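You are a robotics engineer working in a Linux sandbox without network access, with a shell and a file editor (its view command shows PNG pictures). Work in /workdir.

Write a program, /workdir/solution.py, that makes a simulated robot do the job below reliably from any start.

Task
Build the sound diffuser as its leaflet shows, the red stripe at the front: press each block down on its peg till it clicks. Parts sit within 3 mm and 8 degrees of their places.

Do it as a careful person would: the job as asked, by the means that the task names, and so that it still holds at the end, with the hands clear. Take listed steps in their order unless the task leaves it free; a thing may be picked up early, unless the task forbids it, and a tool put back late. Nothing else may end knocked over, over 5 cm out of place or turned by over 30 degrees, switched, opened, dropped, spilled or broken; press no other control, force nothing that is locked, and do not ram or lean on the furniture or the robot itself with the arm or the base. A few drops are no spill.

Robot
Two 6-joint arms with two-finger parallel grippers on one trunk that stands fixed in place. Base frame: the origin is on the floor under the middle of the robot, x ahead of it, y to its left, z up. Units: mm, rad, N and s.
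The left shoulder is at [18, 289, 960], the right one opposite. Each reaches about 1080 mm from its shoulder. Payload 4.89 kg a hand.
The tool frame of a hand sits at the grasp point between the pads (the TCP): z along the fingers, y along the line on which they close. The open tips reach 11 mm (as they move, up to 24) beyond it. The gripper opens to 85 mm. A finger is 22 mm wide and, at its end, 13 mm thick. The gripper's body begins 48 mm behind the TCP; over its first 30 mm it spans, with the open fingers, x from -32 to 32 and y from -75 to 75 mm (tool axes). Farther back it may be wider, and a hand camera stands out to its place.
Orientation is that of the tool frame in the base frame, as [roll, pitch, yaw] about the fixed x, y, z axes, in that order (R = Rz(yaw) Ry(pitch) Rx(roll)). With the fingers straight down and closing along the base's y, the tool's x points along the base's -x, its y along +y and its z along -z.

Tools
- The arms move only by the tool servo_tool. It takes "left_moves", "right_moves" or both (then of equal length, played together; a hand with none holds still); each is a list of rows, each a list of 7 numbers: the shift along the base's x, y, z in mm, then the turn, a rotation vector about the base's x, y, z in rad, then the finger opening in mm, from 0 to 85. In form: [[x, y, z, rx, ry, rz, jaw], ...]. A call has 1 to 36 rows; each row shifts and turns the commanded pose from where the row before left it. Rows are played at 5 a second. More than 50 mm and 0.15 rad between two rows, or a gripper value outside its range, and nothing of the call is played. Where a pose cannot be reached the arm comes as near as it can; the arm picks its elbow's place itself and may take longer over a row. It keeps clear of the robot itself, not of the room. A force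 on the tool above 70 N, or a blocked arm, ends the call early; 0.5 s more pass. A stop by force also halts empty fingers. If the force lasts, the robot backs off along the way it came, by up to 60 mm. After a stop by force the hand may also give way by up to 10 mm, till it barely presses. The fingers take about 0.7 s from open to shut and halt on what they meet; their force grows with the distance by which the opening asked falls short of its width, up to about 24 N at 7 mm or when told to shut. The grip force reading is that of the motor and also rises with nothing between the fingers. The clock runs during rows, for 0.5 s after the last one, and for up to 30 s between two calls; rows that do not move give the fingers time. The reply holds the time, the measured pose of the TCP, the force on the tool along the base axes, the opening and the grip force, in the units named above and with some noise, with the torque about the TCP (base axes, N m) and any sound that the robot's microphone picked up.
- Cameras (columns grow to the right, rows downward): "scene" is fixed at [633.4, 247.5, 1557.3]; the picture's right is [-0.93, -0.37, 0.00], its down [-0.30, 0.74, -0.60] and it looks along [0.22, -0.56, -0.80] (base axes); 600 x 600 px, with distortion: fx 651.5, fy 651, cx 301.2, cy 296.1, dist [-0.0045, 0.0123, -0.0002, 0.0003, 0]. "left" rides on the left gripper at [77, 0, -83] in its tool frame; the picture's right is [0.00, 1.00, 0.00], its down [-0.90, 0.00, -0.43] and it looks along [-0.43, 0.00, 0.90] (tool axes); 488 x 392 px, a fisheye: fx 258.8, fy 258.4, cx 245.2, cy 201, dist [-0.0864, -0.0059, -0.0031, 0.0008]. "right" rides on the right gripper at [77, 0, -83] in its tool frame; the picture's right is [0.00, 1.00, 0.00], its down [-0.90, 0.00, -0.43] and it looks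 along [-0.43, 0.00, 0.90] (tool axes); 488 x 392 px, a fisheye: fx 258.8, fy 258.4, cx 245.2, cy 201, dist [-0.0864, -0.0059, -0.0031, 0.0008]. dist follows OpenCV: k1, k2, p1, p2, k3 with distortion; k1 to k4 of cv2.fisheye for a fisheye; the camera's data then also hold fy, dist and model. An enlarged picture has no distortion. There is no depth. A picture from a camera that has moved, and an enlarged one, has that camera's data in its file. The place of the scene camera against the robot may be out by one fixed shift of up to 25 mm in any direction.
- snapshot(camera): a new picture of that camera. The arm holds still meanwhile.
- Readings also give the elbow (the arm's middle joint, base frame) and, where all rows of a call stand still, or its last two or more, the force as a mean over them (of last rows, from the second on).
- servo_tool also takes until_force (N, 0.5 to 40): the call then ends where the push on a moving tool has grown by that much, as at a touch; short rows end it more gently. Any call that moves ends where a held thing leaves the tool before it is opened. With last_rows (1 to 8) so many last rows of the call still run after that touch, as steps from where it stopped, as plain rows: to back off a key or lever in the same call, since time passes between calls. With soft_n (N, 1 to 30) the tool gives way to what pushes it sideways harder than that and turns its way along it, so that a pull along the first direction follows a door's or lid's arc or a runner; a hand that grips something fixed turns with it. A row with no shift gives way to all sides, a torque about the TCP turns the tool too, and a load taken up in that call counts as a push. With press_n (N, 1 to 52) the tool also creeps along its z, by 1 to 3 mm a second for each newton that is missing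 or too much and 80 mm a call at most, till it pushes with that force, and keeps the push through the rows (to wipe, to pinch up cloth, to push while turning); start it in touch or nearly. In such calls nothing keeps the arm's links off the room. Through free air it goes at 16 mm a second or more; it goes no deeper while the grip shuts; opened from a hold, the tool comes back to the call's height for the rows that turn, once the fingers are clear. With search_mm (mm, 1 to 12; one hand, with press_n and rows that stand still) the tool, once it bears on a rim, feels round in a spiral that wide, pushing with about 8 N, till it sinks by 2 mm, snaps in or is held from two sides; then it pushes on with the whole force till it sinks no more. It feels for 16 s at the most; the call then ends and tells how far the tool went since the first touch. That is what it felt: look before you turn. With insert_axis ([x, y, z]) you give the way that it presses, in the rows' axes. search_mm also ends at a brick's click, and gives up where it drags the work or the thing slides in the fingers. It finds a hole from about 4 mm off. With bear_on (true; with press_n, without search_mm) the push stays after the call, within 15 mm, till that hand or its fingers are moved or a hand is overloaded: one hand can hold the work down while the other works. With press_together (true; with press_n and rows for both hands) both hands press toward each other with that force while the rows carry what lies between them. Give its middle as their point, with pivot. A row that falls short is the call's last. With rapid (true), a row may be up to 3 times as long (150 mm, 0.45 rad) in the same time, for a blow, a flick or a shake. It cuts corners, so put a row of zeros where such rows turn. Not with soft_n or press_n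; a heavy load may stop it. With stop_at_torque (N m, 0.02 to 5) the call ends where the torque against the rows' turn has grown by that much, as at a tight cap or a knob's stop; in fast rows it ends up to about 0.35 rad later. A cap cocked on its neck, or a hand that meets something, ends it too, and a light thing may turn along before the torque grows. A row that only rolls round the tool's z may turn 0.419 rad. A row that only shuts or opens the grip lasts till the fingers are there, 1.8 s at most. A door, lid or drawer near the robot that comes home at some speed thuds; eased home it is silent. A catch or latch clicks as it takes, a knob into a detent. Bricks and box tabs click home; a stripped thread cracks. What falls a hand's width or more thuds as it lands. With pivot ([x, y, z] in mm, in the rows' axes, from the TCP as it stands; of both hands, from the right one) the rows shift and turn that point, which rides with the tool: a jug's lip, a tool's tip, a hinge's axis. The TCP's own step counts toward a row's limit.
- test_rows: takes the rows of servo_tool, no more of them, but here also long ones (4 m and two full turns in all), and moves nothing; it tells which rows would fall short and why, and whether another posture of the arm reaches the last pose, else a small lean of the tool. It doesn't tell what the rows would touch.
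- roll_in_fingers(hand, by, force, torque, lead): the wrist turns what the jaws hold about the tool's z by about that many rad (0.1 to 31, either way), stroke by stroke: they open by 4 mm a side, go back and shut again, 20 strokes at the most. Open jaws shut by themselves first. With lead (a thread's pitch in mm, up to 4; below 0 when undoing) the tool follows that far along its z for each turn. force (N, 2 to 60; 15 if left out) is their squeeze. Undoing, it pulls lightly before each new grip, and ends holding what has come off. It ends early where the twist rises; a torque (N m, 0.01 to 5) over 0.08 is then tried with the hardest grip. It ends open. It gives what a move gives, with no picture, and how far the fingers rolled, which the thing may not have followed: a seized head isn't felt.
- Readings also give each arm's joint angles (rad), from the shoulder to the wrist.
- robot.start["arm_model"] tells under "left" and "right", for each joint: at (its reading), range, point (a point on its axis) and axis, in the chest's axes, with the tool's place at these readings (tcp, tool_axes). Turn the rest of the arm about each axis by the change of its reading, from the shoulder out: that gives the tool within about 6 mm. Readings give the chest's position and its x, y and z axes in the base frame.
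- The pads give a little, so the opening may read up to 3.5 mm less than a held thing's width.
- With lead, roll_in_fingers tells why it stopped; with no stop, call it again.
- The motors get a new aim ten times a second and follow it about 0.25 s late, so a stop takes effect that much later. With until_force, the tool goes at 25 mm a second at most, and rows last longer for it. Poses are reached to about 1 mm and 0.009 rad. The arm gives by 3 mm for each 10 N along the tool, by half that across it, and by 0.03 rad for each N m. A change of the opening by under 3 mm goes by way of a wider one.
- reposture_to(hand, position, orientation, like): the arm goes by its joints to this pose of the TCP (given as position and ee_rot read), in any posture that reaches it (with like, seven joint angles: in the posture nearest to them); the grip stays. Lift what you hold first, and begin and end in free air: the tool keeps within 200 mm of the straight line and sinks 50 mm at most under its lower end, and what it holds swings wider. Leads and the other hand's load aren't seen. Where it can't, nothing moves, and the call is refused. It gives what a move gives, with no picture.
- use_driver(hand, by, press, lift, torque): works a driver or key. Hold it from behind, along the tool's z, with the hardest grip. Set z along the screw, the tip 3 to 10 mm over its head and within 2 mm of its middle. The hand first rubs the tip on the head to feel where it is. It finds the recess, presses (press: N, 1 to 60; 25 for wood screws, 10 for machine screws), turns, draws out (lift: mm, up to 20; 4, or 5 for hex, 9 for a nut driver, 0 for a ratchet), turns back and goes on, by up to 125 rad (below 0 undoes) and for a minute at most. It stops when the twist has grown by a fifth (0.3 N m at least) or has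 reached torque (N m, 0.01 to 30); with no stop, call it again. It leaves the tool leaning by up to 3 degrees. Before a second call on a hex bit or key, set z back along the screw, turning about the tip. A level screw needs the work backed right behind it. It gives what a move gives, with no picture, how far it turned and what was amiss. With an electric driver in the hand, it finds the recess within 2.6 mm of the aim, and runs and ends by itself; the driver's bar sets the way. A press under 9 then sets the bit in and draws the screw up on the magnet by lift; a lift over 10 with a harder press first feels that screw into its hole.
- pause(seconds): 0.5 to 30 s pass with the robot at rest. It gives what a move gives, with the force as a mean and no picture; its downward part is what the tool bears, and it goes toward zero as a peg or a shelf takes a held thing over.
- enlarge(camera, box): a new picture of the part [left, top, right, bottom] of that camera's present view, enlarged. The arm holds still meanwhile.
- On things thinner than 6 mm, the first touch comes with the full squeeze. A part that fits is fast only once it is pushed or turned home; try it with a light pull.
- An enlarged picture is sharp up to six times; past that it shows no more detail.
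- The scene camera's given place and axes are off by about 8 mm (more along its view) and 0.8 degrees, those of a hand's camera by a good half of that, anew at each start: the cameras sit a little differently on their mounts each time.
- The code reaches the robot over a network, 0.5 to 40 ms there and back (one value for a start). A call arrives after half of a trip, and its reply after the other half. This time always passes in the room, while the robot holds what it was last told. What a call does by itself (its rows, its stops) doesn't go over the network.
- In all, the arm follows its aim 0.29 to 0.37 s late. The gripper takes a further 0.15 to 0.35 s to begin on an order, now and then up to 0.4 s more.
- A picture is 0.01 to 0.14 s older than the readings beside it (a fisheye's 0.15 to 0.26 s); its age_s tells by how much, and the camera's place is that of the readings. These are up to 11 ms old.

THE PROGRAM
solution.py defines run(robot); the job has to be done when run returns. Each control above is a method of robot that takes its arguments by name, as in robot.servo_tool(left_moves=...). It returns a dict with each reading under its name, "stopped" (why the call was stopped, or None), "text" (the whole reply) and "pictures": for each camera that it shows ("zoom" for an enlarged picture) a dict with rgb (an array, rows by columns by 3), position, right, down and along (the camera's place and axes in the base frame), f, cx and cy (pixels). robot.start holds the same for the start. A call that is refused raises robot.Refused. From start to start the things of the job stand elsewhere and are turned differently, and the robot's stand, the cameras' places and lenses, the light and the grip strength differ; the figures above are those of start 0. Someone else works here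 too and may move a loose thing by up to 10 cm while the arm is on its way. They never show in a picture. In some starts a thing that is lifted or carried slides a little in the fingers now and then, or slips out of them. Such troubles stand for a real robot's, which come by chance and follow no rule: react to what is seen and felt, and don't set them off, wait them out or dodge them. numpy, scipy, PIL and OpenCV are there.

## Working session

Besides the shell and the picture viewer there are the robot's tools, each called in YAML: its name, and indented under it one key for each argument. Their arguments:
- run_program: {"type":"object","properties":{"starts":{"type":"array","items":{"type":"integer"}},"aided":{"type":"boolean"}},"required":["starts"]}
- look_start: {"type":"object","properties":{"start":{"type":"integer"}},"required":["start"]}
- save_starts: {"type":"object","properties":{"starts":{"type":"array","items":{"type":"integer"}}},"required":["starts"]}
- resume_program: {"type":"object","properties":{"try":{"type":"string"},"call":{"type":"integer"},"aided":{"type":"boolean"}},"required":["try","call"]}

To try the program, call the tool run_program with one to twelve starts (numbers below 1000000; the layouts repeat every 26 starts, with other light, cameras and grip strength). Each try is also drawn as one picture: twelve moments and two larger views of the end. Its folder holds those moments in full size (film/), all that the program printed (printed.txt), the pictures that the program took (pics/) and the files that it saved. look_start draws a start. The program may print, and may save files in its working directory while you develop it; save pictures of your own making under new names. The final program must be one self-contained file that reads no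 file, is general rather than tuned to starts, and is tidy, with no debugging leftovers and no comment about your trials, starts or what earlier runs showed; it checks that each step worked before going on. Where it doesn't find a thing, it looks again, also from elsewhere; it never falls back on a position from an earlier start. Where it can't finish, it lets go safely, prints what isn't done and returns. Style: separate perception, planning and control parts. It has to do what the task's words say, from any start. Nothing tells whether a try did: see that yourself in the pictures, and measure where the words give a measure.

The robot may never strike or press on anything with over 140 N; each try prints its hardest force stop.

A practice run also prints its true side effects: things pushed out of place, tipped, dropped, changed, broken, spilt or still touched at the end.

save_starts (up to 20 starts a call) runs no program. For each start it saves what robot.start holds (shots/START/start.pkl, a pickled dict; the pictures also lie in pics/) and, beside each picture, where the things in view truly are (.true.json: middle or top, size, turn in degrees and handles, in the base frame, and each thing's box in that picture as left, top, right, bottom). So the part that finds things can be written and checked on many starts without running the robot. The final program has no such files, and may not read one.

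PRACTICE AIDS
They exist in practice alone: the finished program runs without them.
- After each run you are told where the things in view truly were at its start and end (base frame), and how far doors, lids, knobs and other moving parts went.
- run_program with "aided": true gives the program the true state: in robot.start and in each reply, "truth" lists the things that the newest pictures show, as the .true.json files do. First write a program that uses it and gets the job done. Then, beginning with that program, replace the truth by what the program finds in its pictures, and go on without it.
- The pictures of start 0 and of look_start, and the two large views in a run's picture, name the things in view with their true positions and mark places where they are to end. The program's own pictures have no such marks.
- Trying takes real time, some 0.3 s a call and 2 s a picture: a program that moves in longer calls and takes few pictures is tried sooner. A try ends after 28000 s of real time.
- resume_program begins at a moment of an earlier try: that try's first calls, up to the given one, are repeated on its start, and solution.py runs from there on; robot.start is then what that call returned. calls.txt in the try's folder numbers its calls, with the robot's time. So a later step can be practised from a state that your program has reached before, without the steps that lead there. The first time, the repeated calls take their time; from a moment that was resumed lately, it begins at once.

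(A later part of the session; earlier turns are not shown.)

```bash
cd /workdir && cat src/50_plan.py
```

```text
# ======================================================================================
# Planning
# ======================================================================================

PAD = np.array([0.0, 0.0, tip_reach(BLOCK_WIDTH) - 10.0])  # the part of the pads that is aimed
PICK_OPENINGS, RELEASE_OPENING, HANDLE_OPENING = (58.0, 49.0), 45.0, 64.0
LEANS = (0.0, 0.2, -0.2, 0.35, -0.35, 0.5, -0.5, 0.65, -0.65, 0.8, -0.8, 0.95, -0.95)
SINKS, HANDLE_SINK = (11.0, 7.0, 4.0), 3.0
DRAG_DISTANCES, DRAG_TURNS = (50.0, 90.0, 130.0, 170.0), sorted(np.arange(-7, 9) * np.pi / 8, key=abs)
TABLE_MARGIN = 15.0
LEAST_ROOM, AMPLE_ROOM, SWIVEL_ROOM, HEADROOM, SHYING = 2.0, 7.0, 4.0, 16.0, 0.8


@lru_cache
def hand_skin(opening):
    """Points on the hand in the tool's frame, and the extra room that each is to be given."""
    closing = Pose(UP * max(tip_reach(BLOCK_WIDTH) - tip_reach(opening), 0.0), np.eye(3))
    parts = [(box.carried_by(closing).skin(6), 0.0) for box in finger_boxes(opening)]
    parts += [(box.skin(10), 3.0) for box in BODY_BOXES] + [(box.skin(14), 7.0) for box in WRIST_BOXES]
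    return (np.vstack([points for points, _ in parts]),
            np.concatenate([np.full(len(points), extra) for points, extra in parts]))


def gap(points, extra, obstacles, limit):
    """The least distance between the points and the obstacles, up to a limit."""
    middle = points.mean(0)
    radius = np.linalg.norm(points - middle, axis=1).max() + np.max(extra)
    for box in obstacles:
        low = points[:, 2] - extra < box.top + limit
        if low.any() and box.distance(middle) < radius + limit:
            limit = min(limit, (box.distance(points[low]) - np.broadcast_to(extra, len(points))[low]).min())
    return limit


def grip_on(block, lean, sink, short=0.0):
    """The tool's pose in a block's frame, with the pads this far under its top and short of its axis."""
    axes = hand_axes(0.0, lean)
    return Pose(UP * (block.half[2] - sink) - axes @ (PAD + UP * short), axes)


def top_grips(block):
    """Merit and pose of the grips by which a standing block can be seated."""
    return [(0.12 * sink - 1.4 * abs(lean), grip_on(block, lean, sink)) for lean in LEANS for sink in SINKS]


def all_grips(block):
    """Merit and pose of grips from every side, at either end of a block and at its middle."""
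    middle = block.half[2]
    return [(-0.1 * short - 0.01 * abs(sink - middle), grip_on(block, lean, sink, short))
            for short in (0.0, 11.0) for sink in (middle, SINKS[0], 2 * middle - SINKS[0])
            for lean in np.arange(32) * np.pi / 16]


def backed_off(tool, distance=40.0):
    """The pose from which the hand comes down to this one, staying in the plane of its pads."""
    closing = tool.R[:, 1]
    return tool.shifted(distance * unit(UP - closing * closing[2]))


def best(options):
    """Of tuples that begin with a merit or None, the one with the highest merit."""
    return max((option for option in options if option[0] is not None), key=lambda option: option[0], default=None)


def first_of(options):
    """The first option that is not None."""
    return next(filter(None, options), None)


@dataclass
class Move:
    """One block's way: how it is held, the poses in which it is left and taken, and its peg if it is seated.

    The fingers come to it with this opening; if they come shut, they drag it.
    """
    grip: Pose
    goal: Pose
    peg: tuple = None
    block: Block = None
    start: Pose = None
    opening: float = None


@dataclass
class Swivel:
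    """The board's way round: its poses, the points that its rim passes and the blocks that stand there."""
    path: list
    swept: np.ndarray
    in_way: list


class Planner:
    """Chooses moves and ways that the arm can reach without touching anything."""

    def __init__(self, kinematics, scene):
        self.kinematics, self.scene = kinematics, scene

    def supposing(self, gone, added=()):
        """A planner for the scene with some blocks taken away, and others added."""
        return Planner(self.kinematics, replace(self.scene, loose=[*self.scene.without(*gone).loose, *added]))

    def room(self, tool, opening, obstacles):
        """How much room the hand and the wrist have at this pose."""
        points, extra = hand_skin(opening)
        points = np.vstack([tool.apply(points), self.kinematics.posture(tool)[2]])
        extra = np.append(extra, [self.kinematics.LINK_RADIUS] * 3)
        over_table = (points[:, 2] - extra).min() - self.scene.board.table
        return gap(points, extra, obstacles, min(over_table, AMPLE_ROOM))

    def aloft(self, tool):
        """The pose above this one at which the hand clears every block, wherever one may stand."""
        scene = self.scene
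        tops = [box.top for box in scene.blocks()] + [scene.board.table + max(BLOCK_HEIGHT.values())]
        return tool.raised(max(max(tops) + HEADROOM - tool.apply(hand_skin(BLOCK_WIDTH)[0])[:, 2].min(), 0.0))

    def lift_over(self, poses):
        """How much higher than these poses the hand and its load must be to pass everything."""
        scene = self.scene
        points = np.vstack([hand_skin(BLOCK_WIDTH)[0], scene.load.skin(10)])
        points = np.vstack([pose.apply(points) for pose in poses])
        lift = scene.board.table + HEADROOM - points[:, 2].min()
        for box in scene.blocks() + [scene.board.plate(), *scene.board.free_pegs()]:
            shadow = cv2.boxPoints(cv2.minAreaRect(box.corners()[:, :2].astype(np.float32)))
            offsets = points[:, :2] - shadow[0]
            sides = shadow[[1, 3]] - shadow[0]
            lengths = np.linalg.norm(sides, axis=1)
            along = offsets @ unit(sides).T
            over = ((along > -HEADROOM) & (along < lengths + HEADROOM)).all(1)
            lift = max(lift, box.top + HEADROOM - points[over, 2].min(initial=np.inf))
        return lift

    def merit(self, tool, opening, obstacles):
        """How good a pose is to work in; None if the arm cannot come down to it freely."""
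        if tool.R[2, 2] > -0.5 or not all(self.kinematics.reaches(tool.raised(h), 0.6) for h in (0, 135)):
            return None
        distances = (0.0,) if abs(tool.R[2, 1]) < 0.05 else (0.0, 20.0, 40.0)
        room = min(self.room(backed_off(tool, distance), opening, obstacles) for distance in distances)
        roll, tilt = abs(self.kinematics.posture(tool)[1]), np.arccos(min(-tool.R[2, 2], 1.0))
        failures = sum(map(tool.near, self.scene.tried))
        return None if room < LEAST_ROOM else -12.0 / room - 0.1 * roll - 0.5 * tilt ** 2 - 0.7 * failures

    def best_pick(self, blocks, grip):
        """Merit, block, pose and opening of the best way to take one of the blocks with this grip."""
        obstacles = self.scene.obstacles()
        return best((self.merit(pose @ grip, opening, obstacles), block, pose, opening)
                    for block in blocks for pose in block.graspable_turns() for opening in PICK_OPENINGS)

    def best_drop(self, goals, grip):
        """Merit, pose and peg of the best way to leave a block that is held with this grip."""
        obstacles = self.scene.obstacles()
        found = [(self.merit(pose @ grip, RELEASE_OPENING, obstacles), bonus, pose, peg)
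                 for bonus, block, peg in goals for pose in block.graspable_turns()]
        return best((merit + bonus, pose, peg) for merit, bonus, pose, peg in found if merit is not None)

    def best_move(self, blocks, grips, goals):
        """The best move of one of the blocks, with one of the grips, to one of the goals; or None."""
        move, record, perfect = None, -np.inf, -12.0 / AMPLE_ROOM
        for bonus, grip in grips:
            pick = self.best_pick(blocks, grip) if bonus + 2 * perfect > record else None
            if pick and bonus + pick[0] + perfect > record:
                drop = self.supposing([pick[1]]).best_drop(goals, grip)
                if drop and bonus + pick[0] + drop[0] > record:
                    move, record = Move(grip, *drop[1:], *pick[1:]), bonus + pick[0] + drop[0]
        return move

    def free_spots(self):
        """Places on the table within easy reach, the roomiest first."""
        scene = self.scene
        places = [place for place in WORK_AREA[::4, ::4].reshape(-1, 2) if scene.inland(place) > TABLE_MARGIN]
        points = at_height(np.array(places), scene.board.table + 10)
        room = np.min([box.distance(points) - 0.15 * (box.top - scene.board.table) for box in scene.solids()], 0)
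        far = np.linalg.norm((points - self.kinematics.base)[:, :2], axis=1) - 0.85 * self.kinematics.length
        spots = []
        for index in np.argsort(0.1 * np.maximum(far, 0) - np.minimum(room, 110)):
            if room[index] > 35 and all(np.linalg.norm(points[index] - spot) > 60 for spot in spots):
                spots.append(points[index])
        return [spot - UP * 10 for spot in spots[:5]]

    def rests(self, block, spots, tilt):
        """Goals for a block on the spots: standing, or lying with its top towards the robot."""
        obstacles = self.scene.without(block).obstacles()
        goals = [(-0.3 * rank, block.resting(spot, self.kinematics.bearing(spot) + np.pi + yaw, tilt), None)
                 for rank, spot in enumerate(spots) for yaw in ((0.0, 0.8, -0.8) if tilt else (0.0, 0.8))]
        return [goal for goal in goals if gap(goal[1].skin(20), 0.0, obstacles, 20.0) > 8]

    def seating(self):
        """A move that seats a block of the colour that is due, or None."""
        scene, colour = self.scene, self.scene.next_colour()
        blocks = [block for block in scene.loose if block.colour == colour and block.upright]
        goals = [(0.0, scene.board.seat(peg, colour), peg) for peg in scene.open_pegs(colour)]
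        goals = [goal for goal in goals if not goal[1].overlaps(scene.loose, -2.0)]
        return self.best_move(blocks, top_grips(blocks[0]), goals) if blocks else None

    def standing(self, block, spots):
        """A move that stands the block on one of the spots, or None."""
        grips = top_grips(block) if block.upright else all_grips(block)
        return self.best_move([block], grips, self.rests(block, spots, 0.0))

    def laying(self, block, spots):
        """A move that lays a fallen block on one of the spots, such that it can be stood up from there; or None."""
        grips = [(bonus, grip) for bonus, grip in all_grips(block) if self.best_pick([block], grip)]
        for bonus, place, _ in self.rests(block, spots, np.pi / 2):
            elsewhere = np.linalg.norm(place.pose.apply(UP * 30) - block.pose.apply(UP * 30)) > 25
            move = elsewhere and self.best_move([block], grips, [(bonus, place, None)])
            if move and self.supposing([block], [place]).standing(place, spots):
                return move
        return None

    def shifting(self, block, spots):
        return self.standing(block, spots) or (None if block.upright else self.laying(block, spots))

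    def unloading(self, origin):
        """A move that leaves the block in the hand where it stood before, or on a free spot; or None."""
        scene, spots, grip = self.scene, self.free_spots(), self.scene.load.pose.inverse()
        back = [(0.0, origin, None)] if scene.stands(origin) and scene.has_room_for(origin) else []
        for goals in (back, self.rests(origin, spots, 0.0), self.rests(origin, spots, np.pi / 2)):
            drop = self.best_drop(goals, grip)
            if drop:
                return Move(grip, *drop[1:])
        return None

    def righting(self, blocks):
        """A move that gets on with standing one of these fallen blocks up, or None."""
        return first_of(self.shifting(block, self.supposing([block]).free_spots()) for block in blocks)

    def due_move(self):
        """A move that seats a block of the colour that is due, or rights one that is needed for that."""
        scene = self.scene
        return self.seating() or self.righting(
            [block for block in scene.loose if not scene.stands(block)
             and (block.colour == scene.next_colour() or block.overlaps([scene.board.plate()], -20.0))])

    def making_way(self, block, gone=()):
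        """A move that shifts a block so that, with some others gone too, a due move can be made; or None."""
        for spot in self.free_spots():
            move = self.shifting(block, [spot])
            if move and self.supposing([block, *gone], [block.posed(move.goal)]).due_move():
                return move
        return None

    def uncrowding(self, wanted):
        """A move that shifts one of the fewest other blocks that keep a due move from being made, or None."""
        scene, colour = self.scene, self.scene.next_colour()
        crowded = np.array([block.pose.p for block in wanted]
                           + [scene.board.seat(peg, colour).pose.p for peg in scene.open_pegs(colour)])
        in_way = sorted(scene.without(*wanted).loose, key=lambda block: -block.distance(crowded).min())
        if not self.supposing(in_way).due_move():
            return None
        for block in list(in_way):
            fewer = [other for other in in_way if other is not block]
            in_way = fewer if self.supposing(fewer).due_move() else in_way
        return first_of(self.making_way(block, in_way) for block in reversed(in_way))

    def next_move(self):
        """Rights a fallen block or seats one, else shifts a block to make way for that.  None if nothing helps."""
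        scene = self.scene
        wanted = [block for block in scene.loose if block.colour == scene.next_colour()]
        fallen = [block for block in scene.loose if not scene.stands(block)]
        return (self.righting(fallen) or self.seating()
                or first_of(self.making_way(block) for block in wanted if scene.stands(block))
                or self.uncrowding(wanted)
                or first_of(self.dragging(block) for block in scene.loose
                            if (block in fallen or block in wanted) and block.level and not self.righting([block])))

    def fingertips_on(self, block, shift=np.zeros(3)):
        """The best pose for the shut fingertips to rest on a block's top and go along with it, or None."""
        obstacles = [box for box in self.scene.obstacles() if not box.pose.near(block.pose)]
        top, options = block.pose.p + UP / (np.abs(block.pose.R[2]) / block.half).max(), []
        for turned, lean in itertools.product(np.arange(8) * np.pi / 4, LEANS):
            axes = hand_axes(self.scene.board.pose.yaw + turned, lean)
            tool = Pose(top - axes @ [np.sign(lean) * FINGER_WIDTH / 2, 0.0, tip_reach(SHUT)], axes)
            merits = [self.merit(tool.shifted(share * shift), SHUT, obstacles) for share in (0.0, 0.5, 1.0)]
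            options += [] if None in merits else [(min(merits), tool)]
        return best(options)[1] if options else None

    def dragging(self, block):
        """A move that draws a block under the shut fingertips to where it can be gripped, or None."""
        scene, obstacles, skin = self.scene, self.scene.without(block).obstacles(), block.skin(10)
        least = gap(skin, 0.0, obstacles, 8.0) - 0.5

        def serves(shift):
            place = block.posed(block.pose.shifted(shift))
            return (scene.inland(place.pose.p) > min(scene.inland(block.pose.p), TABLE_MARGIN)
                    and self.supposing([block], [place]).righting([place]))

        for distance, turned in itertools.product(DRAG_DISTANCES, DRAG_TURNS):
            shift = -distance * turn_z(self.kinematics.bearing(block.pose.p) + turned)[:, 0]
            swept = np.vstack([skin + share * shift for share in np.linspace(0, 1, 25)])
            tool = self.fingertips_on(block, shift) if gap(swept, 0.0, obstacles, 8.0) > least else None
            if tool and serves(0.7 * shift) and serves(shift):
                return Move(block.pose.inverse() @ tool, block.pose.shifted(shift), None, block, block.pose, SHUT)
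        return None

    def viewpoint(self, point, turned, lean, distance):
        """A pose within reach from which the camera sees a point from about this side and distance."""
        bearing = self.kinematics.bearing(point)
        axes = hand_axes(bearing + turned, lean)
        pose = self.aloft(Pose(point - axes @ (unit(np.array([-0.22, 0.0, 1.0])) * distance + CAMERA_PLACE), axes))
        nearer = [pose.shifted(-shift * turn_z(bearing)[:, 0]) for shift in range(0, 300, 10)]
        return next(filter(self.kinematics.reaches, nearer), pose)

    def passage(self, peg):
        """Shifts from a peg's seat that lead a block down to the peg, shying from each neighbour's rim."""
        board, shifts = self.scene.board, []
        for colour, rim in reversed(BLOCK_HEIGHT.items()):
            steps = [np.subtract(peg, other) for other, built in board.built.items() if built == colour]
            steps = [step / np.abs(step).sum() ** 2 for step in steps if np.abs(step).max() == 1]
            if steps:
                rows, columns = np.sum(steps, 0).clip(-1, 1)
                aside = board.pose.R @ [columns, rows, 0.0] * SHYING
                shifts += [aside + UP * (rim + 4), aside + UP * (rim - 3)]
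        return shifts + [UP * (PEG_HEIGHT + 4)]

    def way(self, start, end, opening):
        """Poses that lead up from start and across to above end, or None.  A load is carried no higher than need be."""
        scene, kinematics = self.scene, self.kinematics

        def crossing(stops):
            return [pose for a, b in zip(stops, stops[1:]) for pose in kinematics.line(a, b, 20.0)]

        def free(pose):
            return (kinematics.reaches(pose, -0.6) and self.room(pose, opening, scene.fixtures) > 0
                    and not (scene.load and scene.load.carried_by(pose).overlaps(scene.fixtures, -5.0)))

        for radius in (np.inf, 820.0, 740.0, 660.0, 580.0):
            stops = [start, kinematics.drawn_in(start, radius), kinematics.drawn_in(end, radius), end]
            if scene.load:
                stops = [pose.raised(-pose.p[2]) for pose in stops]
                level = self.lift_over(crossing(stops))
            else:
                level = max(self.aloft(pose.raised(-500)).p[2] for pose in (start, end))
            stops = [pose.raised(max(level - pose.p[2], 0.0)) for pose in stops]
            if all(map(free, crossing(stops))):
                return stops
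        return None

    def swivel(self):
        """The best way for the board to slide a little and turn its stripe to the front, or None."""
        scene, board, options = self.scene, self.scene.board, []
        turns = np.linspace(0, board.turn_to_front, int(abs(board.turn_to_front) / 0.06) + 2)
        rim = Box(flat_pose(0, 0, -PLATE[2] / 2, 0), PLATE / 2).skin(12)
        rim = rim[np.abs(rim[:, :2] / PLATE[:2]).max(1) > 0.49]
        least = gap(board.pose.apply(rim), 0.0, scene.fixtures, 10.0) - 1
        for shift in grid_of((40, 10), (40, 10), 0, 0, 0, 0)[:, :3]:
            slides = np.linspace(0, 1, int(np.linalg.norm(shift) / 5), endpoint=False)
            path = ([board.pose.shifted(share * shift) for share in slides]
                    + [board.pose.shifted(shift) @ flat_pose(0, 0, 0, yaw) for yaw in turns])
            swept = np.vstack([pose.apply(rim) for pose in path])
            if gap(swept, 0.0, scene.fixtures, 10.0) > least:
                in_way = [block for block in scene.loose if block.distance(swept).min() < SWIVEL_ROOM]
                options.append((-len(in_way) - np.linalg.norm(shift) / 45, Swivel(path, swept, in_way)))
        return best(options)[1] if options else None

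    def stroke(self, path):
        """The tool's poses for as much of the board's path as one grip on two of its pegs allows, or None."""
        scene, board, strokes = self.scene, self.scene.board, []
        for lean, handle in itertools.product(LEANS[:5], board.handles()):
            grip = board.pose.inverse() @ handle.pose @ grip_on(handle, lean, HANDLE_SINK - 10 * abs(lean))
            cost = 40 * abs(lean) + 0.1 * np.linalg.norm(grip.p[:2])
            promising = not strokes or len(path) - cost > best(strokes)[0]
            if promising and self.room(board.pose @ grip, HANDLE_OPENING, board.blocks()) > LEAST_ROOM:
                tools = list(itertools.takewhile(
                    lambda tool: self.merit(tool, HANDLE_OPENING, scene.fixtures + scene.loose) is not None,
                    (pose @ grip for pose in path)))
                strokes += [(len(tools) - cost, tools)] if len(tools) > min(5, len(path) - 1) else []
        return best(strokes)[1] if strokes else None

    def clearing(self, block, swept):
        """A move that shifts a block out of the board's way, or gets on with standing it up; or None."""
        scene, obstacles = self.scene, self.scene.without(block).obstacles()
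        if not scene.stands(block):
            return self.righting([block])

        def free(place):
            return (scene.inland(place.pose.p) > TABLE_MARGIN and place.distance(swept).min() > 2 * SWIVEL_ROOM
                    and gap(place.skin(10), 0.0, obstacles, 20.0) > 14)

        shifts = sorted(grid_of((160, 10), (160, 10), 0, 0, 0, 0)[:, :3], key=np.linalg.norm)
        places = itertools.islice(filter(free, (block.posed(block.pose.shifted(shift)) for shift in shifts)), 12)
        goals = [(-0.02 * np.linalg.norm(place.pose.p - block.pose.p), place, None) for place in places]
        return self.best_move([block], top_grips(block), goals)
```

```bash
cd /workdir && python3 - <<'E'
from PIL import Image, ImageDraw
d='runs/031_start1014/pics/'
names=['372_right','378_zoom','382_right','384_right','392_right','395_right','405_right','408_right','435_right','437_right','445_right','447_right']
W,H=488,392
im=Image.new('RGB',(W*3,H*4))
for i,n in enumerate(names):
    p=Image.open(d+n+'.png').convert('RGB'); p.thumbnail((W,H))
    ImageDraw.Draw(p).text((4,4),n,fill=(255,255,0))
    im.paste(p,((i%3)*W,(i//3)*H))
im.save('view/m1014.png')
E
cat src/60_arm.py
```

```text
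# ======================================================================================
# Control
# ======================================================================================

class Trouble(Exception):
    """A step did not work."""


class Arm:
    """One arm with its gripper, its senses and its camera."""
    MOST_ROWS, SETTLING_ROWS = 36, 2

    def __init__(self, robot, side):
        self.robot, self.side = robot, side
        self.kinematics = Kinematics(robot.start["arm_model"][side], np.array(robot.start["chest position"]))
        self.reading = robot.start
        self.jaw = min(self.opening, WIDE_OPEN)
        self.aim = self.pose
        self.clicks = self.pops = 0  # how often a block was heard to click on, and to pop loose
        picture = robot.start["pictures"][side]
        axes = np.column_stack([picture[key] for key in ("right", "down", "along")])
        self.lens = Lens(picture)
        self.camera = Camera(Pose(CAMERA_PLACE, Rotation.from_matrix(self.pose.R.T @ axes).as_matrix()))

    @property
    def pose(self):
        angles = self.reading[self.side + "_ee_rot"]
        return Pose(np.array(self.reading[self.side + "_position"], float),
                    Rotation.from_euler("xyz", angles).as_matrix())

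    @property
    def opening(self):
        return self.reading[self.side + "_opening"]

    @property
    def force(self):
        return np.array(self.reading.get(self.side + "_mean force", self.reading[self.side + "_force"]))

    @property
    def empty_handed(self):
        """Whether shut fingers have lost what they held."""
        return self.opening < BLOCK_WIDTH / 2 or "left the tool" in (self.reading.get("stopped") or "")

    def look(self, mask, at=None):
        """A view of the hand camera: the whole picture, or enlarged around some points."""
        if at is None:
            picture = self.robot.snapshot(camera=self.side)["pictures"][self.side]
        else:
            pixels = self.lens.project((self.pose @ self.camera.mount).local(at))
            half = np.clip(np.ptp(pixels, axis=0).max() / 2, 40, 150)
            middle = np.clip((pixels.min(0) + pixels.max(0)) / 2, half, self.lens.size - half)
            box = [int(edge) for edge in (*(middle - half), *(middle + half))]
            picture = self.robot.enlarge(camera=self.side, box=box)["pictures"]["zoom"]
        return View(picture, self.camera, self.pose, mask)

    def play(self, rows, **options):
        """Plays rows; true if nothing stopped them."""
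        for first in range(0, len(rows), self.MOST_ROWS):
            moves = [[float(value) for value in row] for row in rows[first:first + self.MOST_ROWS]]
            try:
                self.reading = self.robot.servo_tool(**{self.side + "_moves": moves}, **options)
            except self.robot.Refused as refusal:
                self.aim = self.pose
                raise Trouble(f"a move was refused ({refusal})") from refusal
            heard = str(self.reading.get("heard") or "")
            self.clicks += heard.count("snap")
            self.pops += heard.count("pop")
            log("heard", heard) if heard else 0
            if self.reading["stopped"]:
                log("stopped", self.reading["stopped"][:110], self.force)
                self.aim = self.pose
                return False
        return True

    def follow(self, poses, step=40.0, settle=True, **options):
        """Moves through the poses in straight lines; true if it got to the last one."""
        rows = []
        for goal in poses:
            for pose in self.kinematics.line(self.aim, goal, step):
                rows.append([*(pose.p - self.aim.p), *turn_vector(pose.R @ self.aim.R.T), self.jaw])
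                self.aim = pose
        rows = [row for row in rows if any(np.abs(row[:6]) > 1e-6)]
        if settle:
            rows += [[0.0] * 6 + [self.jaw]] * self.SETTLING_ROWS
        return self.play(rows, **options)

    def home_in(self, goal, tries=4):
        """Takes up what the servo leaves of the way to a pose nearby."""
        for _ in range(tries):
            pose = self.pose
            shift, rotation = goal.p - pose.p, turn_vector(goal.R @ pose.R.T)
            log("   home", shift, rotation * 1e3)
            if np.linalg.norm(shift[:2]) < 0.35 and abs(shift[2]) < 1.0 and np.linalg.norm(rotation) < 0.005:
                break
            self.follow([Pose(self.aim.p + shift, turn(rotation) @ self.aim.R)])

    def set_jaw(self, opening):
        self.jaw = opening
        self.play([[0.0] * 6 + [opening]] * 3)
```

View /workdir/view/m1014.png

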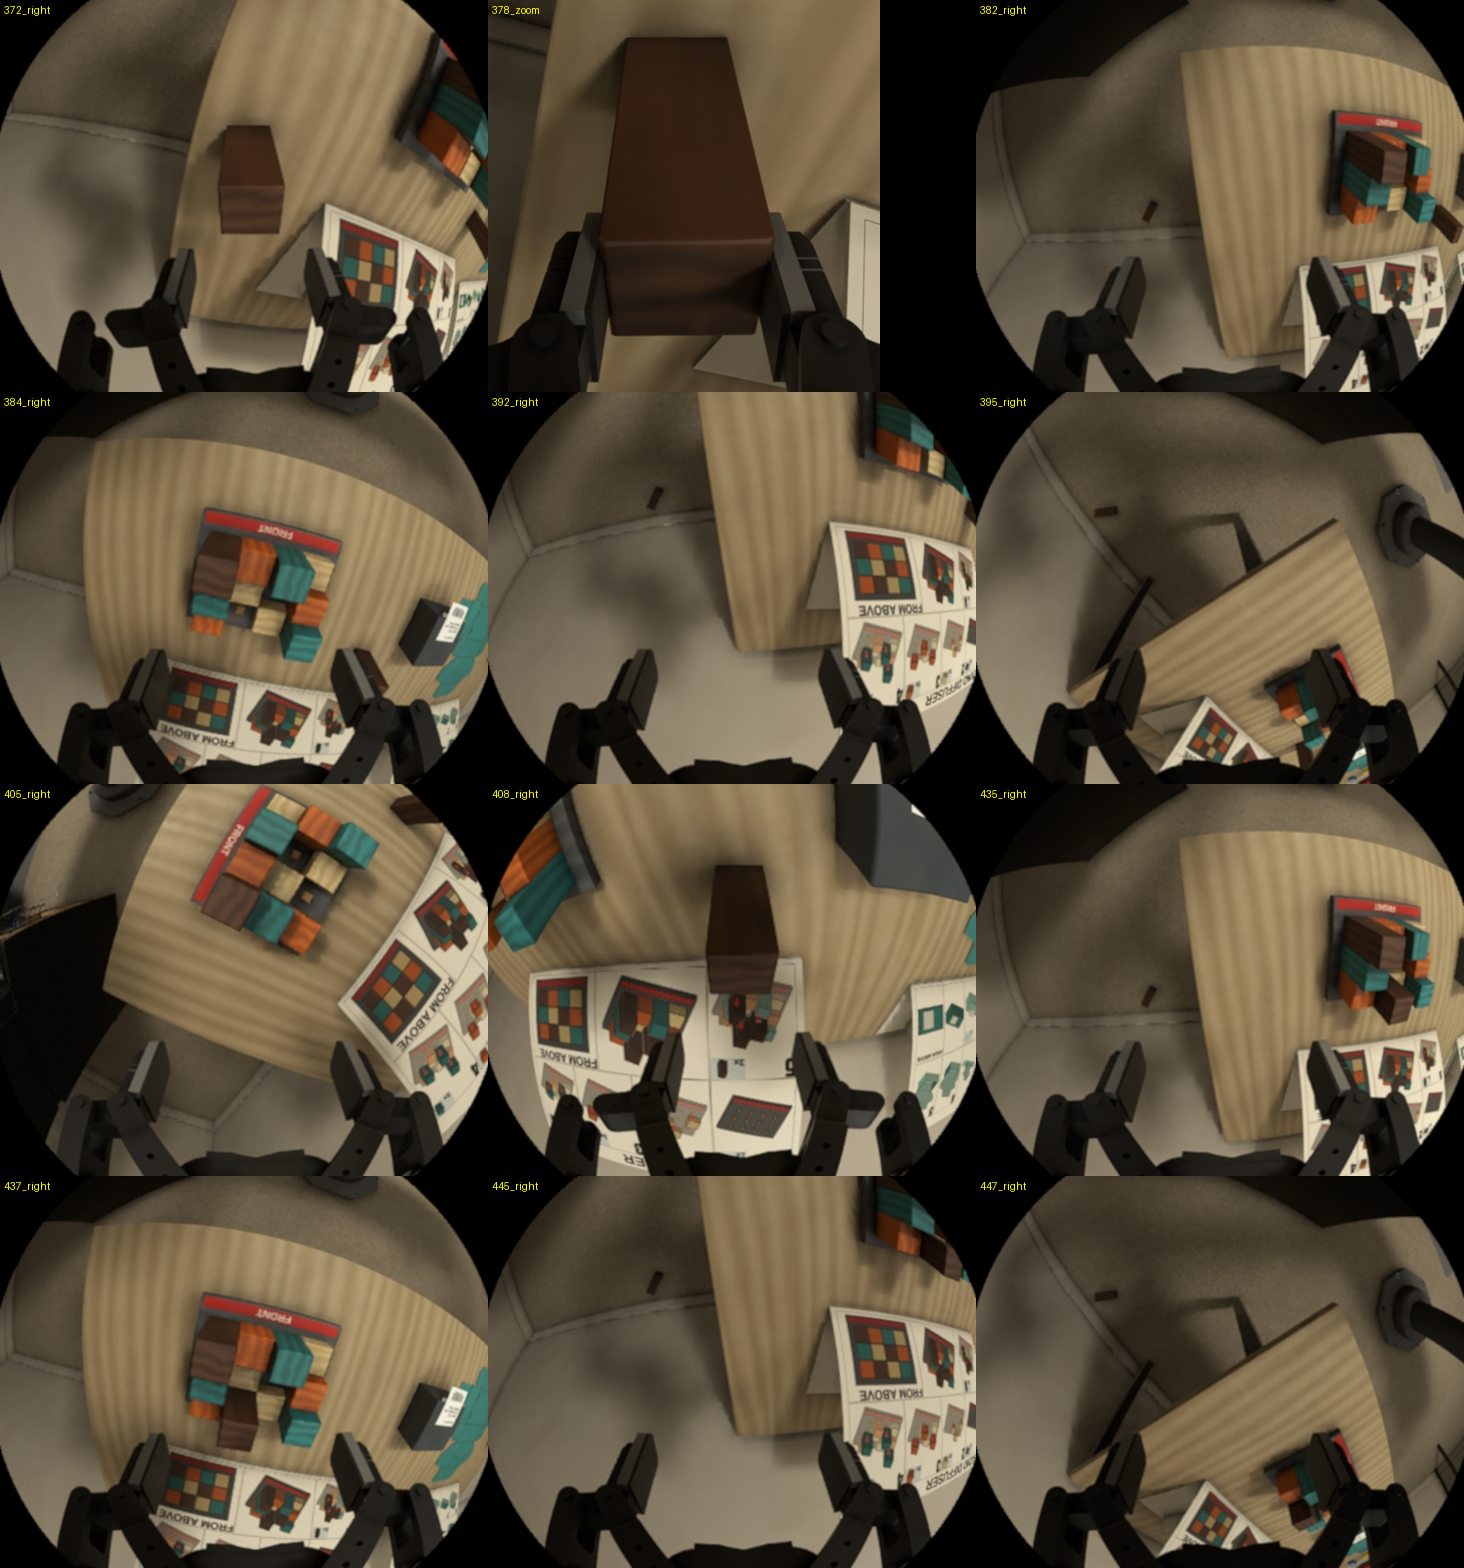

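```bash
cd /workdir && cat src/30_robot.py | head -70; for d in runs/0[12]*_start*; do [ -f $d/log.txt ] && grep -H -c "slipped" $d/log.txt | grep -v ":0"; done | tr '\n' ' '; cat exp/x6.py
```

```text
# ======================================================================================
# The robot's geometry
# ======================================================================================

FINGERS_DOWN = np.diag([-1.0, 1.0, -1.0])
SHUT, WIDE_OPEN = 0.0, 85.0
FINGER_WIDTH, FINGER_THICKNESS = 22.0, 13.5
CAMERA_PLACE = np.array([77.0, 0.0, -84.0])


def hand_axes(heading, lean=0.0):
    """Tool axes with the camera looking towards heading and the fingers leaning that way."""
    return turn_z(heading) @ turn([0.0, -lean, 0.0]) @ FINGERS_DOWN


def heading_of(axes):
    return np.arctan2(-axes[0, 1], axes[1, 1])


def tip_reach(opening):
    """How far the finger tips stand beyond the TCP."""
    return np.sqrt(57.15 ** 2 - (opening / 2 - 5.7) ** 2) - 33.2


def finger_boxes(opening):
    gap, tip, width = opening / 2, tip_reach(opening), FINGER_WIDTH / 2
    boxes = []
    for side in (-1, 1):
        boxes.append(Box.spanning((-width, width), (side * gap, side * (gap + FINGER_THICKNESS)),
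                                  (tip - 39, tip)))
        boxes.append(Box.spanning((-14, 14), (side * gap, side * (gap + 19)), (tip - 58, tip - 37)))
        boxes.append(Box.spanning((-14, 14), (side * gap, side * (gap + 31)), (tip - 58, tip - 43)))
    return boxes


BODY_BOXES = [Box.spanning((-14, 14), (57, 75), (-95, -34)),
              Box.spanning((-14, 14), (-75, -57), (-95, -34)),
              Box.spanning((-20, 20), (-58, 58), (-100, -46))]
WRIST_BOXES = [Box.spanning((-38, 38), (-38, 38), (-200, -100)),
               Box.spanning((-70, -36), (-34, 34), (-170, -98)),
               Box.spanning((38, 99), (-14, 14), (-128, -82))]


class Kinematics:
    """What the arm can reach in its elbow-up posture, from the robot's own arm model."""
    BEND_RESERVE, ROLL_RESERVE, LINK_RADIUS = 10.0, 0.12, 62.0

    def __init__(self, model, chest):
        point, axis = np.array(model["point"]), np.array(model["axis"])
        tcp, along = np.array(model["tcp"]), np.array(model["tool_axes"])[2]
        normal = axis[1]

        def span(a, b):
            return np.linalg.norm(np.cross(a - b, normal))

        self.base = point[0] + chest
        self.tool = (tcp - point[5]) @ along
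        wrist = tcp - self.tool * along
        self.offset = (wrist - point[0]) @ normal
        self.link = span(wrist, point[4])
        self.length = span(point[3], point[1]) + span(point[4], point[3])
        self.roll_range = model["range"][6][1]

    def bearing(self, point):
        return np.arctan2(point[1] - self.base[1], point[0] - self.base[0])

    def polar(self, bearing, radius, height):
        return np.append(self.base[:2] + radius * np.array([np.cos(bearing), np.sin(bearing)]), height)

    def drawn_in(self, pose, radius):
runs/021_start11/log.txt:2 runs/021_start12/log.txt:3 runs/021_start13/log.txt:2 runs/021_start15/log.txt:4 runs/021_start16/log.txt:1 runs/021_start17/log.txt:2 runs/022_start0/log.txt:3 runs/022_start22/log.txt:1 runs/022_start24/log.txt:1 runs/025_start46/log.txt:1 runs/026_start23/log.txt:1 runs/026_start24/log.txt:1 runs/029_start12/log.txt:3 runs/029_start13/log.txt:2 runs/029_start18/log.txt:2 runs/029_start20/log.txt:2 runs/029_start24/log.txt:3 runs/029_start4/log.txt:1 runs/029_start7/log.txt:1 def experiment(robot):
    b=Builder(robot); arm=b.arm
    rng=np.random.default_rng(int(abs(robot.start['right_position'][0])*100))
    plan={int(k):str(rng.choice(['travel','travel','travel','hover','thread'])) for k in rng.choice(np.arange(1,13),2,replace=False)}
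    log('PLAN',plan); count=[0]; play=arm.play; take=b.take
    def take2(move):
        take(move); count[0]+=bool(move.peg)
    def play2(rows,**options):
        phase=plan.get(count[0]) if b.scene.load else None
        step=max(np.linalg.norm(r[:3]) for r in rows) if rows else 0
        if (phase=='travel' and step>20) or (phase=='hover' and 5<step<10.1 and not options) or (phase=='thread' and options.get('until_force')==PRESS_FORCE):
            del plan[count[0]]
            k=int(rng.integers(1,max(len(rows)-2,2)))
            log('DROP',phase,k,len(rows),b.scene.load.colour)
            rows=[list(r) for r in rows[:k]]; rows[-1][6]=47.; rows+=[[0,0,0,0,0,0,47.]]*3+[[0,0,0,0,0,0,0.]]*2
            if phase!='travel': rows=rows[:-2]
            play(rows); arm.aim=arm.pose
            arm.reading=dict(arm.reading,stopped='left the tool')
            if phase!='travel': arm.jaw=47.
            return False
        return play(rows,**options)
    arm.play=play2; b.take=take2
    global _state
    def _state():
        _STATES[len(_REC[0].calls)] = _pickle.dumps(({"scene": b.scene, "in_doubt": b.in_doubt},{k: v for k, v in b.arm.__dict__.items() if k not in ("robot", "reading","play")}))
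    b.build()
```

```bash
cd /workdir && for d in runs/021_start1[123567] runs/022_start0 runs/022_start22 runs/022_start24 runs/025_start46 runs/026_start2[34]; do echo "== $d"; grep -n "take \|slipped\|stock\|stopped\|DROP" $d/log.txt | grep -B3 -A1 "slipped" | grep -v "^--" | cut -c1-260 | sed 's/array//g; s/  */ /g' | grep -v "TROUBLE\|tool has grown\|push on" | cut -d: -f2- | cut -c1-200 | tail -n 14; done 2>&1 | head -120
```

```text
== runs/021_start11
[87] stopped stopped in row 11 (right hand): the force on the tool changed by as much as was asked; the commanded pose now [0.7 0.7 0.9]
[93] take orange [ 622.7 -304.8 767.56] [-0.14 -0.05 0. ] M(1.00 1.00 94)
[99] DROP travel 2 11 orange
[113] stock 9 3 [ 760.3 -186.74 758.06] []
[134] stopped stopped in row 11 (right hand): the force on the tool changed by as much as was asked; the commanded pose now [-0.8 0.7 1.1]
[140] take orange [ 789.97 -408.42 767.56] [0.46 0.23 0. ] M(1.00 1.00 94)
[148] DROP hover 4 10 orange
[162] stock 8 4 [ 760.51 -186.68 758.06] []
== runs/021_start12
[27] stock 12 0 [ 891.46 -370.35 758.11] []
[29] take cream [ 637.77 -127.38 755.11] [-0.08 0.67 0. ] M(0.94 1.00 78)
[35] DROP travel 11 15 cream
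[49] stock 12 0 [ 891.42 -370.36 758.11] []
[268] stock 10 2 [ 891.21 -370.55 758.11] []
[270] take cream [ 620.07 -239.19 755.11] [-0.07 0.04 0. ] M(0.83 1.00 78)
[277] stopped stopped in row 16 (right hand): the held thing left the tool; the commanded pose is now the measured one [ 0.13 0.13 -0.1 ]
[306] stock 10 2 [ 890.77 -370.34 758.11] [('cream', ([1036.14, -324.86, 760.11]), ([-1. , 0.04, -0. ]))]
[444] stopped stopped in row 12 (right hand): the force on the tool changed by as much as was asked; the commanded pose now [-0.4 -0.3 -0.6]
[450] take teal [ 841.3 -207.85 780.11] [ 0.39 -0.57 0. ] M(0.99 1.00 112)
[457] stopped stopped in row 8 (right hand): the held thing left the tool; the commanded pose is now the measured one [-0.9 1.1 2. ]
[470] stock 6 6 [ 890.62 -371.19 758.11] []
== runs/021_start13
[265] stopped stopped in row 12 (right hand): the force on the tool changed by as much as was asked; the commanded pose now [ 0.71 -2.66 13.09]
[271] take brown [ 963.28 -386.13 792.69] [0.12 0.14 0. ] M(0.97 0.94 128)
[277] DROP travel 8 14 brown
[291] stock 2 10 [ 820.56 -254. 758.19] []
[321] stock 2 10 [ 820.81 -254.07 758.19] []
[323] take brown [904.26 22.97 792.69] [0.64 0.15 0. ] M(0.99 0.99 128)
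[329] DROP travel 3 16 brown
[343] stock 2 10 [ 820.75 -254. 758.19] []
== runs/021_start15
[29] DROP travel 5 11 cream
[43] stock 12 0 [ 743.44 -218.09 758.47] []
[61] stopped stopped in row 10 (right hand): the force on the tool changed by as much as was asked; the commanded pose now [-0.6 -0.1 -0.1]
[67] take cream [761.41 61.45 755.47] [-0.06 -0.14 0. ] M(0.97 1.00 78)
[88] stopped stopped in row 9 (right hand): the held thing left the tool; the commanded pose is now the measured one [-0.06 -1.41 0.1 ]
[117] stock 11 1 [ 743.5 -218.43 758.47] [('cream', ([655.57, -72.3 , 755.47]), ([ 0., 0., -1.])), ('cream', ([1112.84, 315.8 , 780.06]), ([-0.43, 0. , -0.9 ]))]
[259] stock 11 1 [ 743.4 -218.23 758.47] []
[261] take cream [703.54 -40.62 755.47] [0.17 0.26 0. ] M(0.98 1.00 78)
[327] stopped stopped in row 16 (right hand): the held thing left the tool; the commanded pose is now the measured one [0.3 1.1 0.9]
[362] stock 11 1 [ 743.31 -218.11 758.47] [('cream', ([1008.06, -59.14, 760.47]), ([1. , 0.09, 0. ])), ('cream', ([1140.23, 314.72, 766. ]), ([ 0.45, -0.03, 0.89]))]
[606] stock 11 1 [ 743.35 -218.33 758.47] [('cream', ([1007.91, -59.27, 760.47]), ([0.99, 0.1 , 0. ])), ('cream', ([1007.86, -59.29, 760.47]), ([0.99, 0.1 , 0. ]))]
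[608] take teal [706.73 -37.84 780.47] [-0.04 -0.18 0. ] M(1.00 1.00 112)
[615] stopped stopped in row 13 (right hand): the held thing left the tool; the commanded pose is now the measured one [ 0.34 -0.15 -0.2 ]
[682] stock 9 1 [ 743.44 -218.3 758.47] []
== runs/021_start16
[21] stock 12 0 [ 830.51 -197.57 757.95] []
[23] take cream [647.34 48.23 754.95] [-0.79 0.18 0. ] M(0.82 1.00 78)
[32] DROP hover 8 12 cream
[47] stock 12 0 [ 830.56 -197.57 757.95] []
== runs/021_start17
[117] stopped stopped in row 11 (right hand): the force on the tool changed by as much as was asked; the commanded pose now [0. 0.4 0.5]
[123] take orange [ 906.02 -258.05 768.08] [-0.02 0.16 0. ] M(1.00 1.00 94)
[130] stopped stopped in row 8 (right hand): the held thing left the tool; the commanded pose is now the measured one [-0.2 1.6 0.4]
[143] stock 8 4 [ 762.11 -300.32 758.58] []
[163] stopped stopped in row 11 (right hand): the force on the tool changed by as much as was asked; the commanded pose now [ 0.2 -1.3 0.7]
[169] take orange [ 815.61 -499.51 768.08] [0.43 0.66 0. ] M(1.00 1.00 94)
[175] DROP travel 3 14 orange
[195] stock 7 5 [ 761.51 -299.78 758.58] [('orange', ([ 840.99, -435.87, 760.58]), ([0.99, 0.17, 0. ]))]
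== runs/022_start0
[70] stopped stopped in row 11 (right hand): the force on the tool changed by as much as was asked; the commanded pose now [-0.2 0.5 0.9]
[76] take cream [732.85 -2.5 755.47] [0.16 0.03 0. ] M(1.00 1.00 78)
[83] stopped stopped in row 12 (right hand): the held thing left the tool; the commanded pose is now the measured one [ 0. 0.4 -0.4]
[97] stock 10 2 [ 812.63 -239.81 758.47] []
[263] stopped stopped in row 13 (right hand): the force on the tool changed by as much as was asked; the commanded pose now [-0.2 0.9 1. ]
[269] take brown [ 891.68 -449.99 792.97] [0.06 0.06 0. ] M(0.98 0.96 128)
[276] stopped stopped in row 10 (right hand): the held thing left the tool; the commanded pose is now the measured one [-0.47 0.63 -0.39]
[289] stock 3 9 [ 812.76 -240.19 758.47] []
[291] take brown [ 888.27 -442.75 792.97] [0.8 0.06 0. ] M(0.95 0.98 128)
[297] stopped stopped in row 8 (right hand): the held thing left the tool; the commanded pose is now the measured one [ 1.6 -1.8 -2.1]
[316] stock 3 9 [ 812.86 -240.33 758.47] [('brown', ([ 950.76, -371.75, 760.47]), ([0.32, 0.95, 0. ]))]
== runs/022_start22
[157] stopped stopped in row 11 (right hand): the force on the tool changed by as much as was asked; the commanded pose now [-1. -0.8 0.7]
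[163] take orange [ 840.27 -431.06 768.18] [ 0.04 -0.32 0. ] M(0.99 1.00 94)
[170] stopped stopped in row 11 (right hand): the held thing left the tool; the commanded pose is now the measured one [ 0.1 -0.8 0.5]
[183] stock 7 5 [ 740.36 -196.28 758.68] []
== runs/022_start24
[163] stopped stopped in row 13 (right hand): the force on the tool changed by as much as was asked; the commanded pose now [0.6 0.9 0.6]
[169] take teal [816.52 -21.56 779.95] [0.24 0.04 0. ] M(1.00 1.00 112)
[176] stopped stopped in row 7 (right hand): the held thing left the tool; the commanded pose is now the measured one [-1.3 2.7 1.3]
[201] stock 6 6 [ 929.4 -257.52 757.95] [('teal', ([861.29, 15.59, 759.95]), ([-0.18, 0.98, -0. ]))]
== runs/025_start46
[307] stopped stopped in row 9 (right hand): the force on the tool changed by as much as was asked; the commanded pose now l [-3.5 1.9 1.7]
[313] take brown [ 939.9 -534.61 793.06] [-0.43 0.2 0. ] M(1.00 0.98 128)
[320] stopped stopped in row 7 (right hand): the held thing left the tool; the commanded pose is now the measured one [ 1.1 -1.4 -5.1]
[339] stock 2 10 [ 736.12 -287.28 758.56] [('brown', ([ 872.11, -563.57, 760.56]), ([-0.64, -0.76, -0. ]))]
== runs/026_start23
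[333] stopped stopped in row 11 (right hand): the force on the tool changed by as much as was asked; the commanded pose now [-0.4 0. 0.3]
[339] take brown [ 879.55 -483.04 793.32] [0.82 0.69 0. ] M(0.96 0.98 128)
[345] stopped stopped in row 10 (right hand): the held thing left the tool; the commanded pose is now the measured one [-0.1 1.06 -0.08]
[358] stock 3 9 [ 901.74 -245.64 758.82] []
== runs/026_start24
[289] stopped stopped in row 12 (right hand): the force on the tool changed by as much as was asked; the commanded pose now [0.3 0.2 1.1]
[295] take teal [911.17 2.84 780.61] [-0.4 -0.2 0. ] M(1.00 1.00 112)
[302] stopped stopped in row 7 (right hand): the held thing left the tool; the commanded pose is now the measured one [-0.7 1. 1.5]
[321] stock 4 8 [ 932.67 -256.47 758.61] [('teal', ([939.37, -71.21, 760.61]), ([ 0.39, -0.92, -0. ]))]
```

```bash
cd /workdir && sed -n 70,130p src/30_robot.py; ls shots | tr '\n' ' '; ls runs | tr '\n' ' ' | sed 's/_start/_/g'; grep -l "board is not where" runs/*/printed.txt | tr '\n' ' '; echo; grep -h "Looking again" runs/0[2-3]*/printed.txt | sort | uniq -c | sort -rn
```

```text
    def drawn_in(self, pose, radius):
        """The pose, brought in towards the shoulder if it lies farther out than radius."""
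        radius = min(radius, np.linalg.norm((pose.p - self.base)[:2]))
        return Pose(self.polar(self.bearing(pose.p), radius, pose.p[2]), pose.R)

    def posture(self, pose):
        """The arm's stretch, its last joint's angle and three points along the wrist."""
        along = pose.R[:, 2]
        wrist = pose.p - self.tool * along
        radius = max(np.linalg.norm((wrist - self.base)[:2]), 2 * abs(self.offset))
        normal = turn_z(self.bearing(wrist) - np.arcsin(self.offset / radius))[:, 1]
        outward = unit(np.cross(along, normal))
        knee = wrist - self.link * outward
        forearm_end = knee - self.offset * normal
        roll = np.arctan2(outward @ pose.R[:, 1], -outward @ pose.R[:, 0])
        return np.linalg.norm(forearm_end - self.base), roll, np.array([wrist, knee, forearm_end])

    def reaches(self, pose, spare=0.0):
        """Whether the arm reaches a pose with its reserves, and with this share of them on top."""
        stretch, roll, _ = self.posture(pose)
        return (stretch < self.length - self.BEND_RESERVE * (1 + spare)
                and abs(roll) < self.roll_range - self.ROLL_RESERVE * (1 + spare))

    def line(self, start, end, step=40.0, step_angle=0.13):
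        """Poses from start to end; the wrist turns the way that its last joint allows."""
        def unwrapped(pose):
            rough = self.bearing(pose.p) - self.posture(pose)[1]
            return rough + wrap(heading_of(pose.R) - rough)

        first, last = unwrapped(start), unwrapped(end)
        lean = turn_z(-first) @ start.R
        change = turn_vector(turn_z(-last) @ end.R @ lean.T)
        angle = np.hypot(last - first, np.linalg.norm(change))
        count = int(np.ceil(max(np.linalg.norm(end.p - start.p) / step, angle / step_angle, 1)))
        return [Pose(start.p + t * (end.p - start.p),
                     turn_z(first + t * (last - first)) @ turn(t * change) @ lean)
                for t in np.arange(1, count + 1) / count]


0 1 10 11 12 13 14 15 16 17 18 19 2 20 21 22 23 24 25 3 4 5 6 7 8 9 005_2 006_14 007_2 008_2 009_2 010_2 011_2 012_2 013_0 013_10 013_14 013_2 013_21 013_24 013_4 013_7 014_0 014_14 014_2 014_7 015_2 016_14 016_2 016_4 017_4 018_0 018_14 018_2 018_21 018_4 018_7 019_2 020_1 020_3 020_5 020_6 020_8 020_9 021_11 021_12 021_13 021_15 021_16 021_17 022_0 022_19 022_21 022_22 022_24 022_5 023_0 023_14 023_21 023_24 023_5 023_8 024_26 024_27 024_28 024_29 024_30 024_31 024_32 024_33 024_34 024_35 024_36 024_37 025_31 025_38 025_39 025_40 025_41 025_42 025_43 025_44 025_45 025_46 025_47 025_48 026_23 026_24 026_25 026_46 027_24 028_14 028_2 028_24 029_12 029_13 029_16 029_18 029_20 029_24 029_4 029_7 030_1000 030_1001 030_1002 030_1003 030_1004 030_1005 030_1006 030_1007 030_1008 030_1009 030_1010 030_1011 031_1012 031_1013 031_1014 031_1015 031_1016 031_1017 031_1018 031_1019 031_1020 031_1021 031_1022 031_1023 runs/024_start33/printed.txt runs/025_start46/printed.txt runs/026_start25/printed.txt 
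     43 Looking again: a block slipped out of the fingers.
     14 Looking again: a block has been moved.
     12 Looking again: a block has popped loose on its peg.
     10 Looking again: the hand met something on its way down to a block.
      9 Looking again: there is no place to look from.
      9 Looking again: no orange block can be brought to its peg.
      8 Looking again: no cream block can be brought to its peg.
      6 Looking again: the fingers did not close on what they were to grip.
      6 Looking again: no teal block can be brought to its peg.
      5 Looking again: no brown block can be brought to its peg.
      3 Looking again: the hand met something on its way down.
      3 Looking again: the board is not where it was.
      3 Looking again: a block is not where it was.
      2 Looking again: the board met something as it was turned.
      1 Looking again: there is no free way for the arm.
      1 Looking again: the fingers did not close on a block.
      1 Looking again: a block does not sit in the fingers as it should.
```

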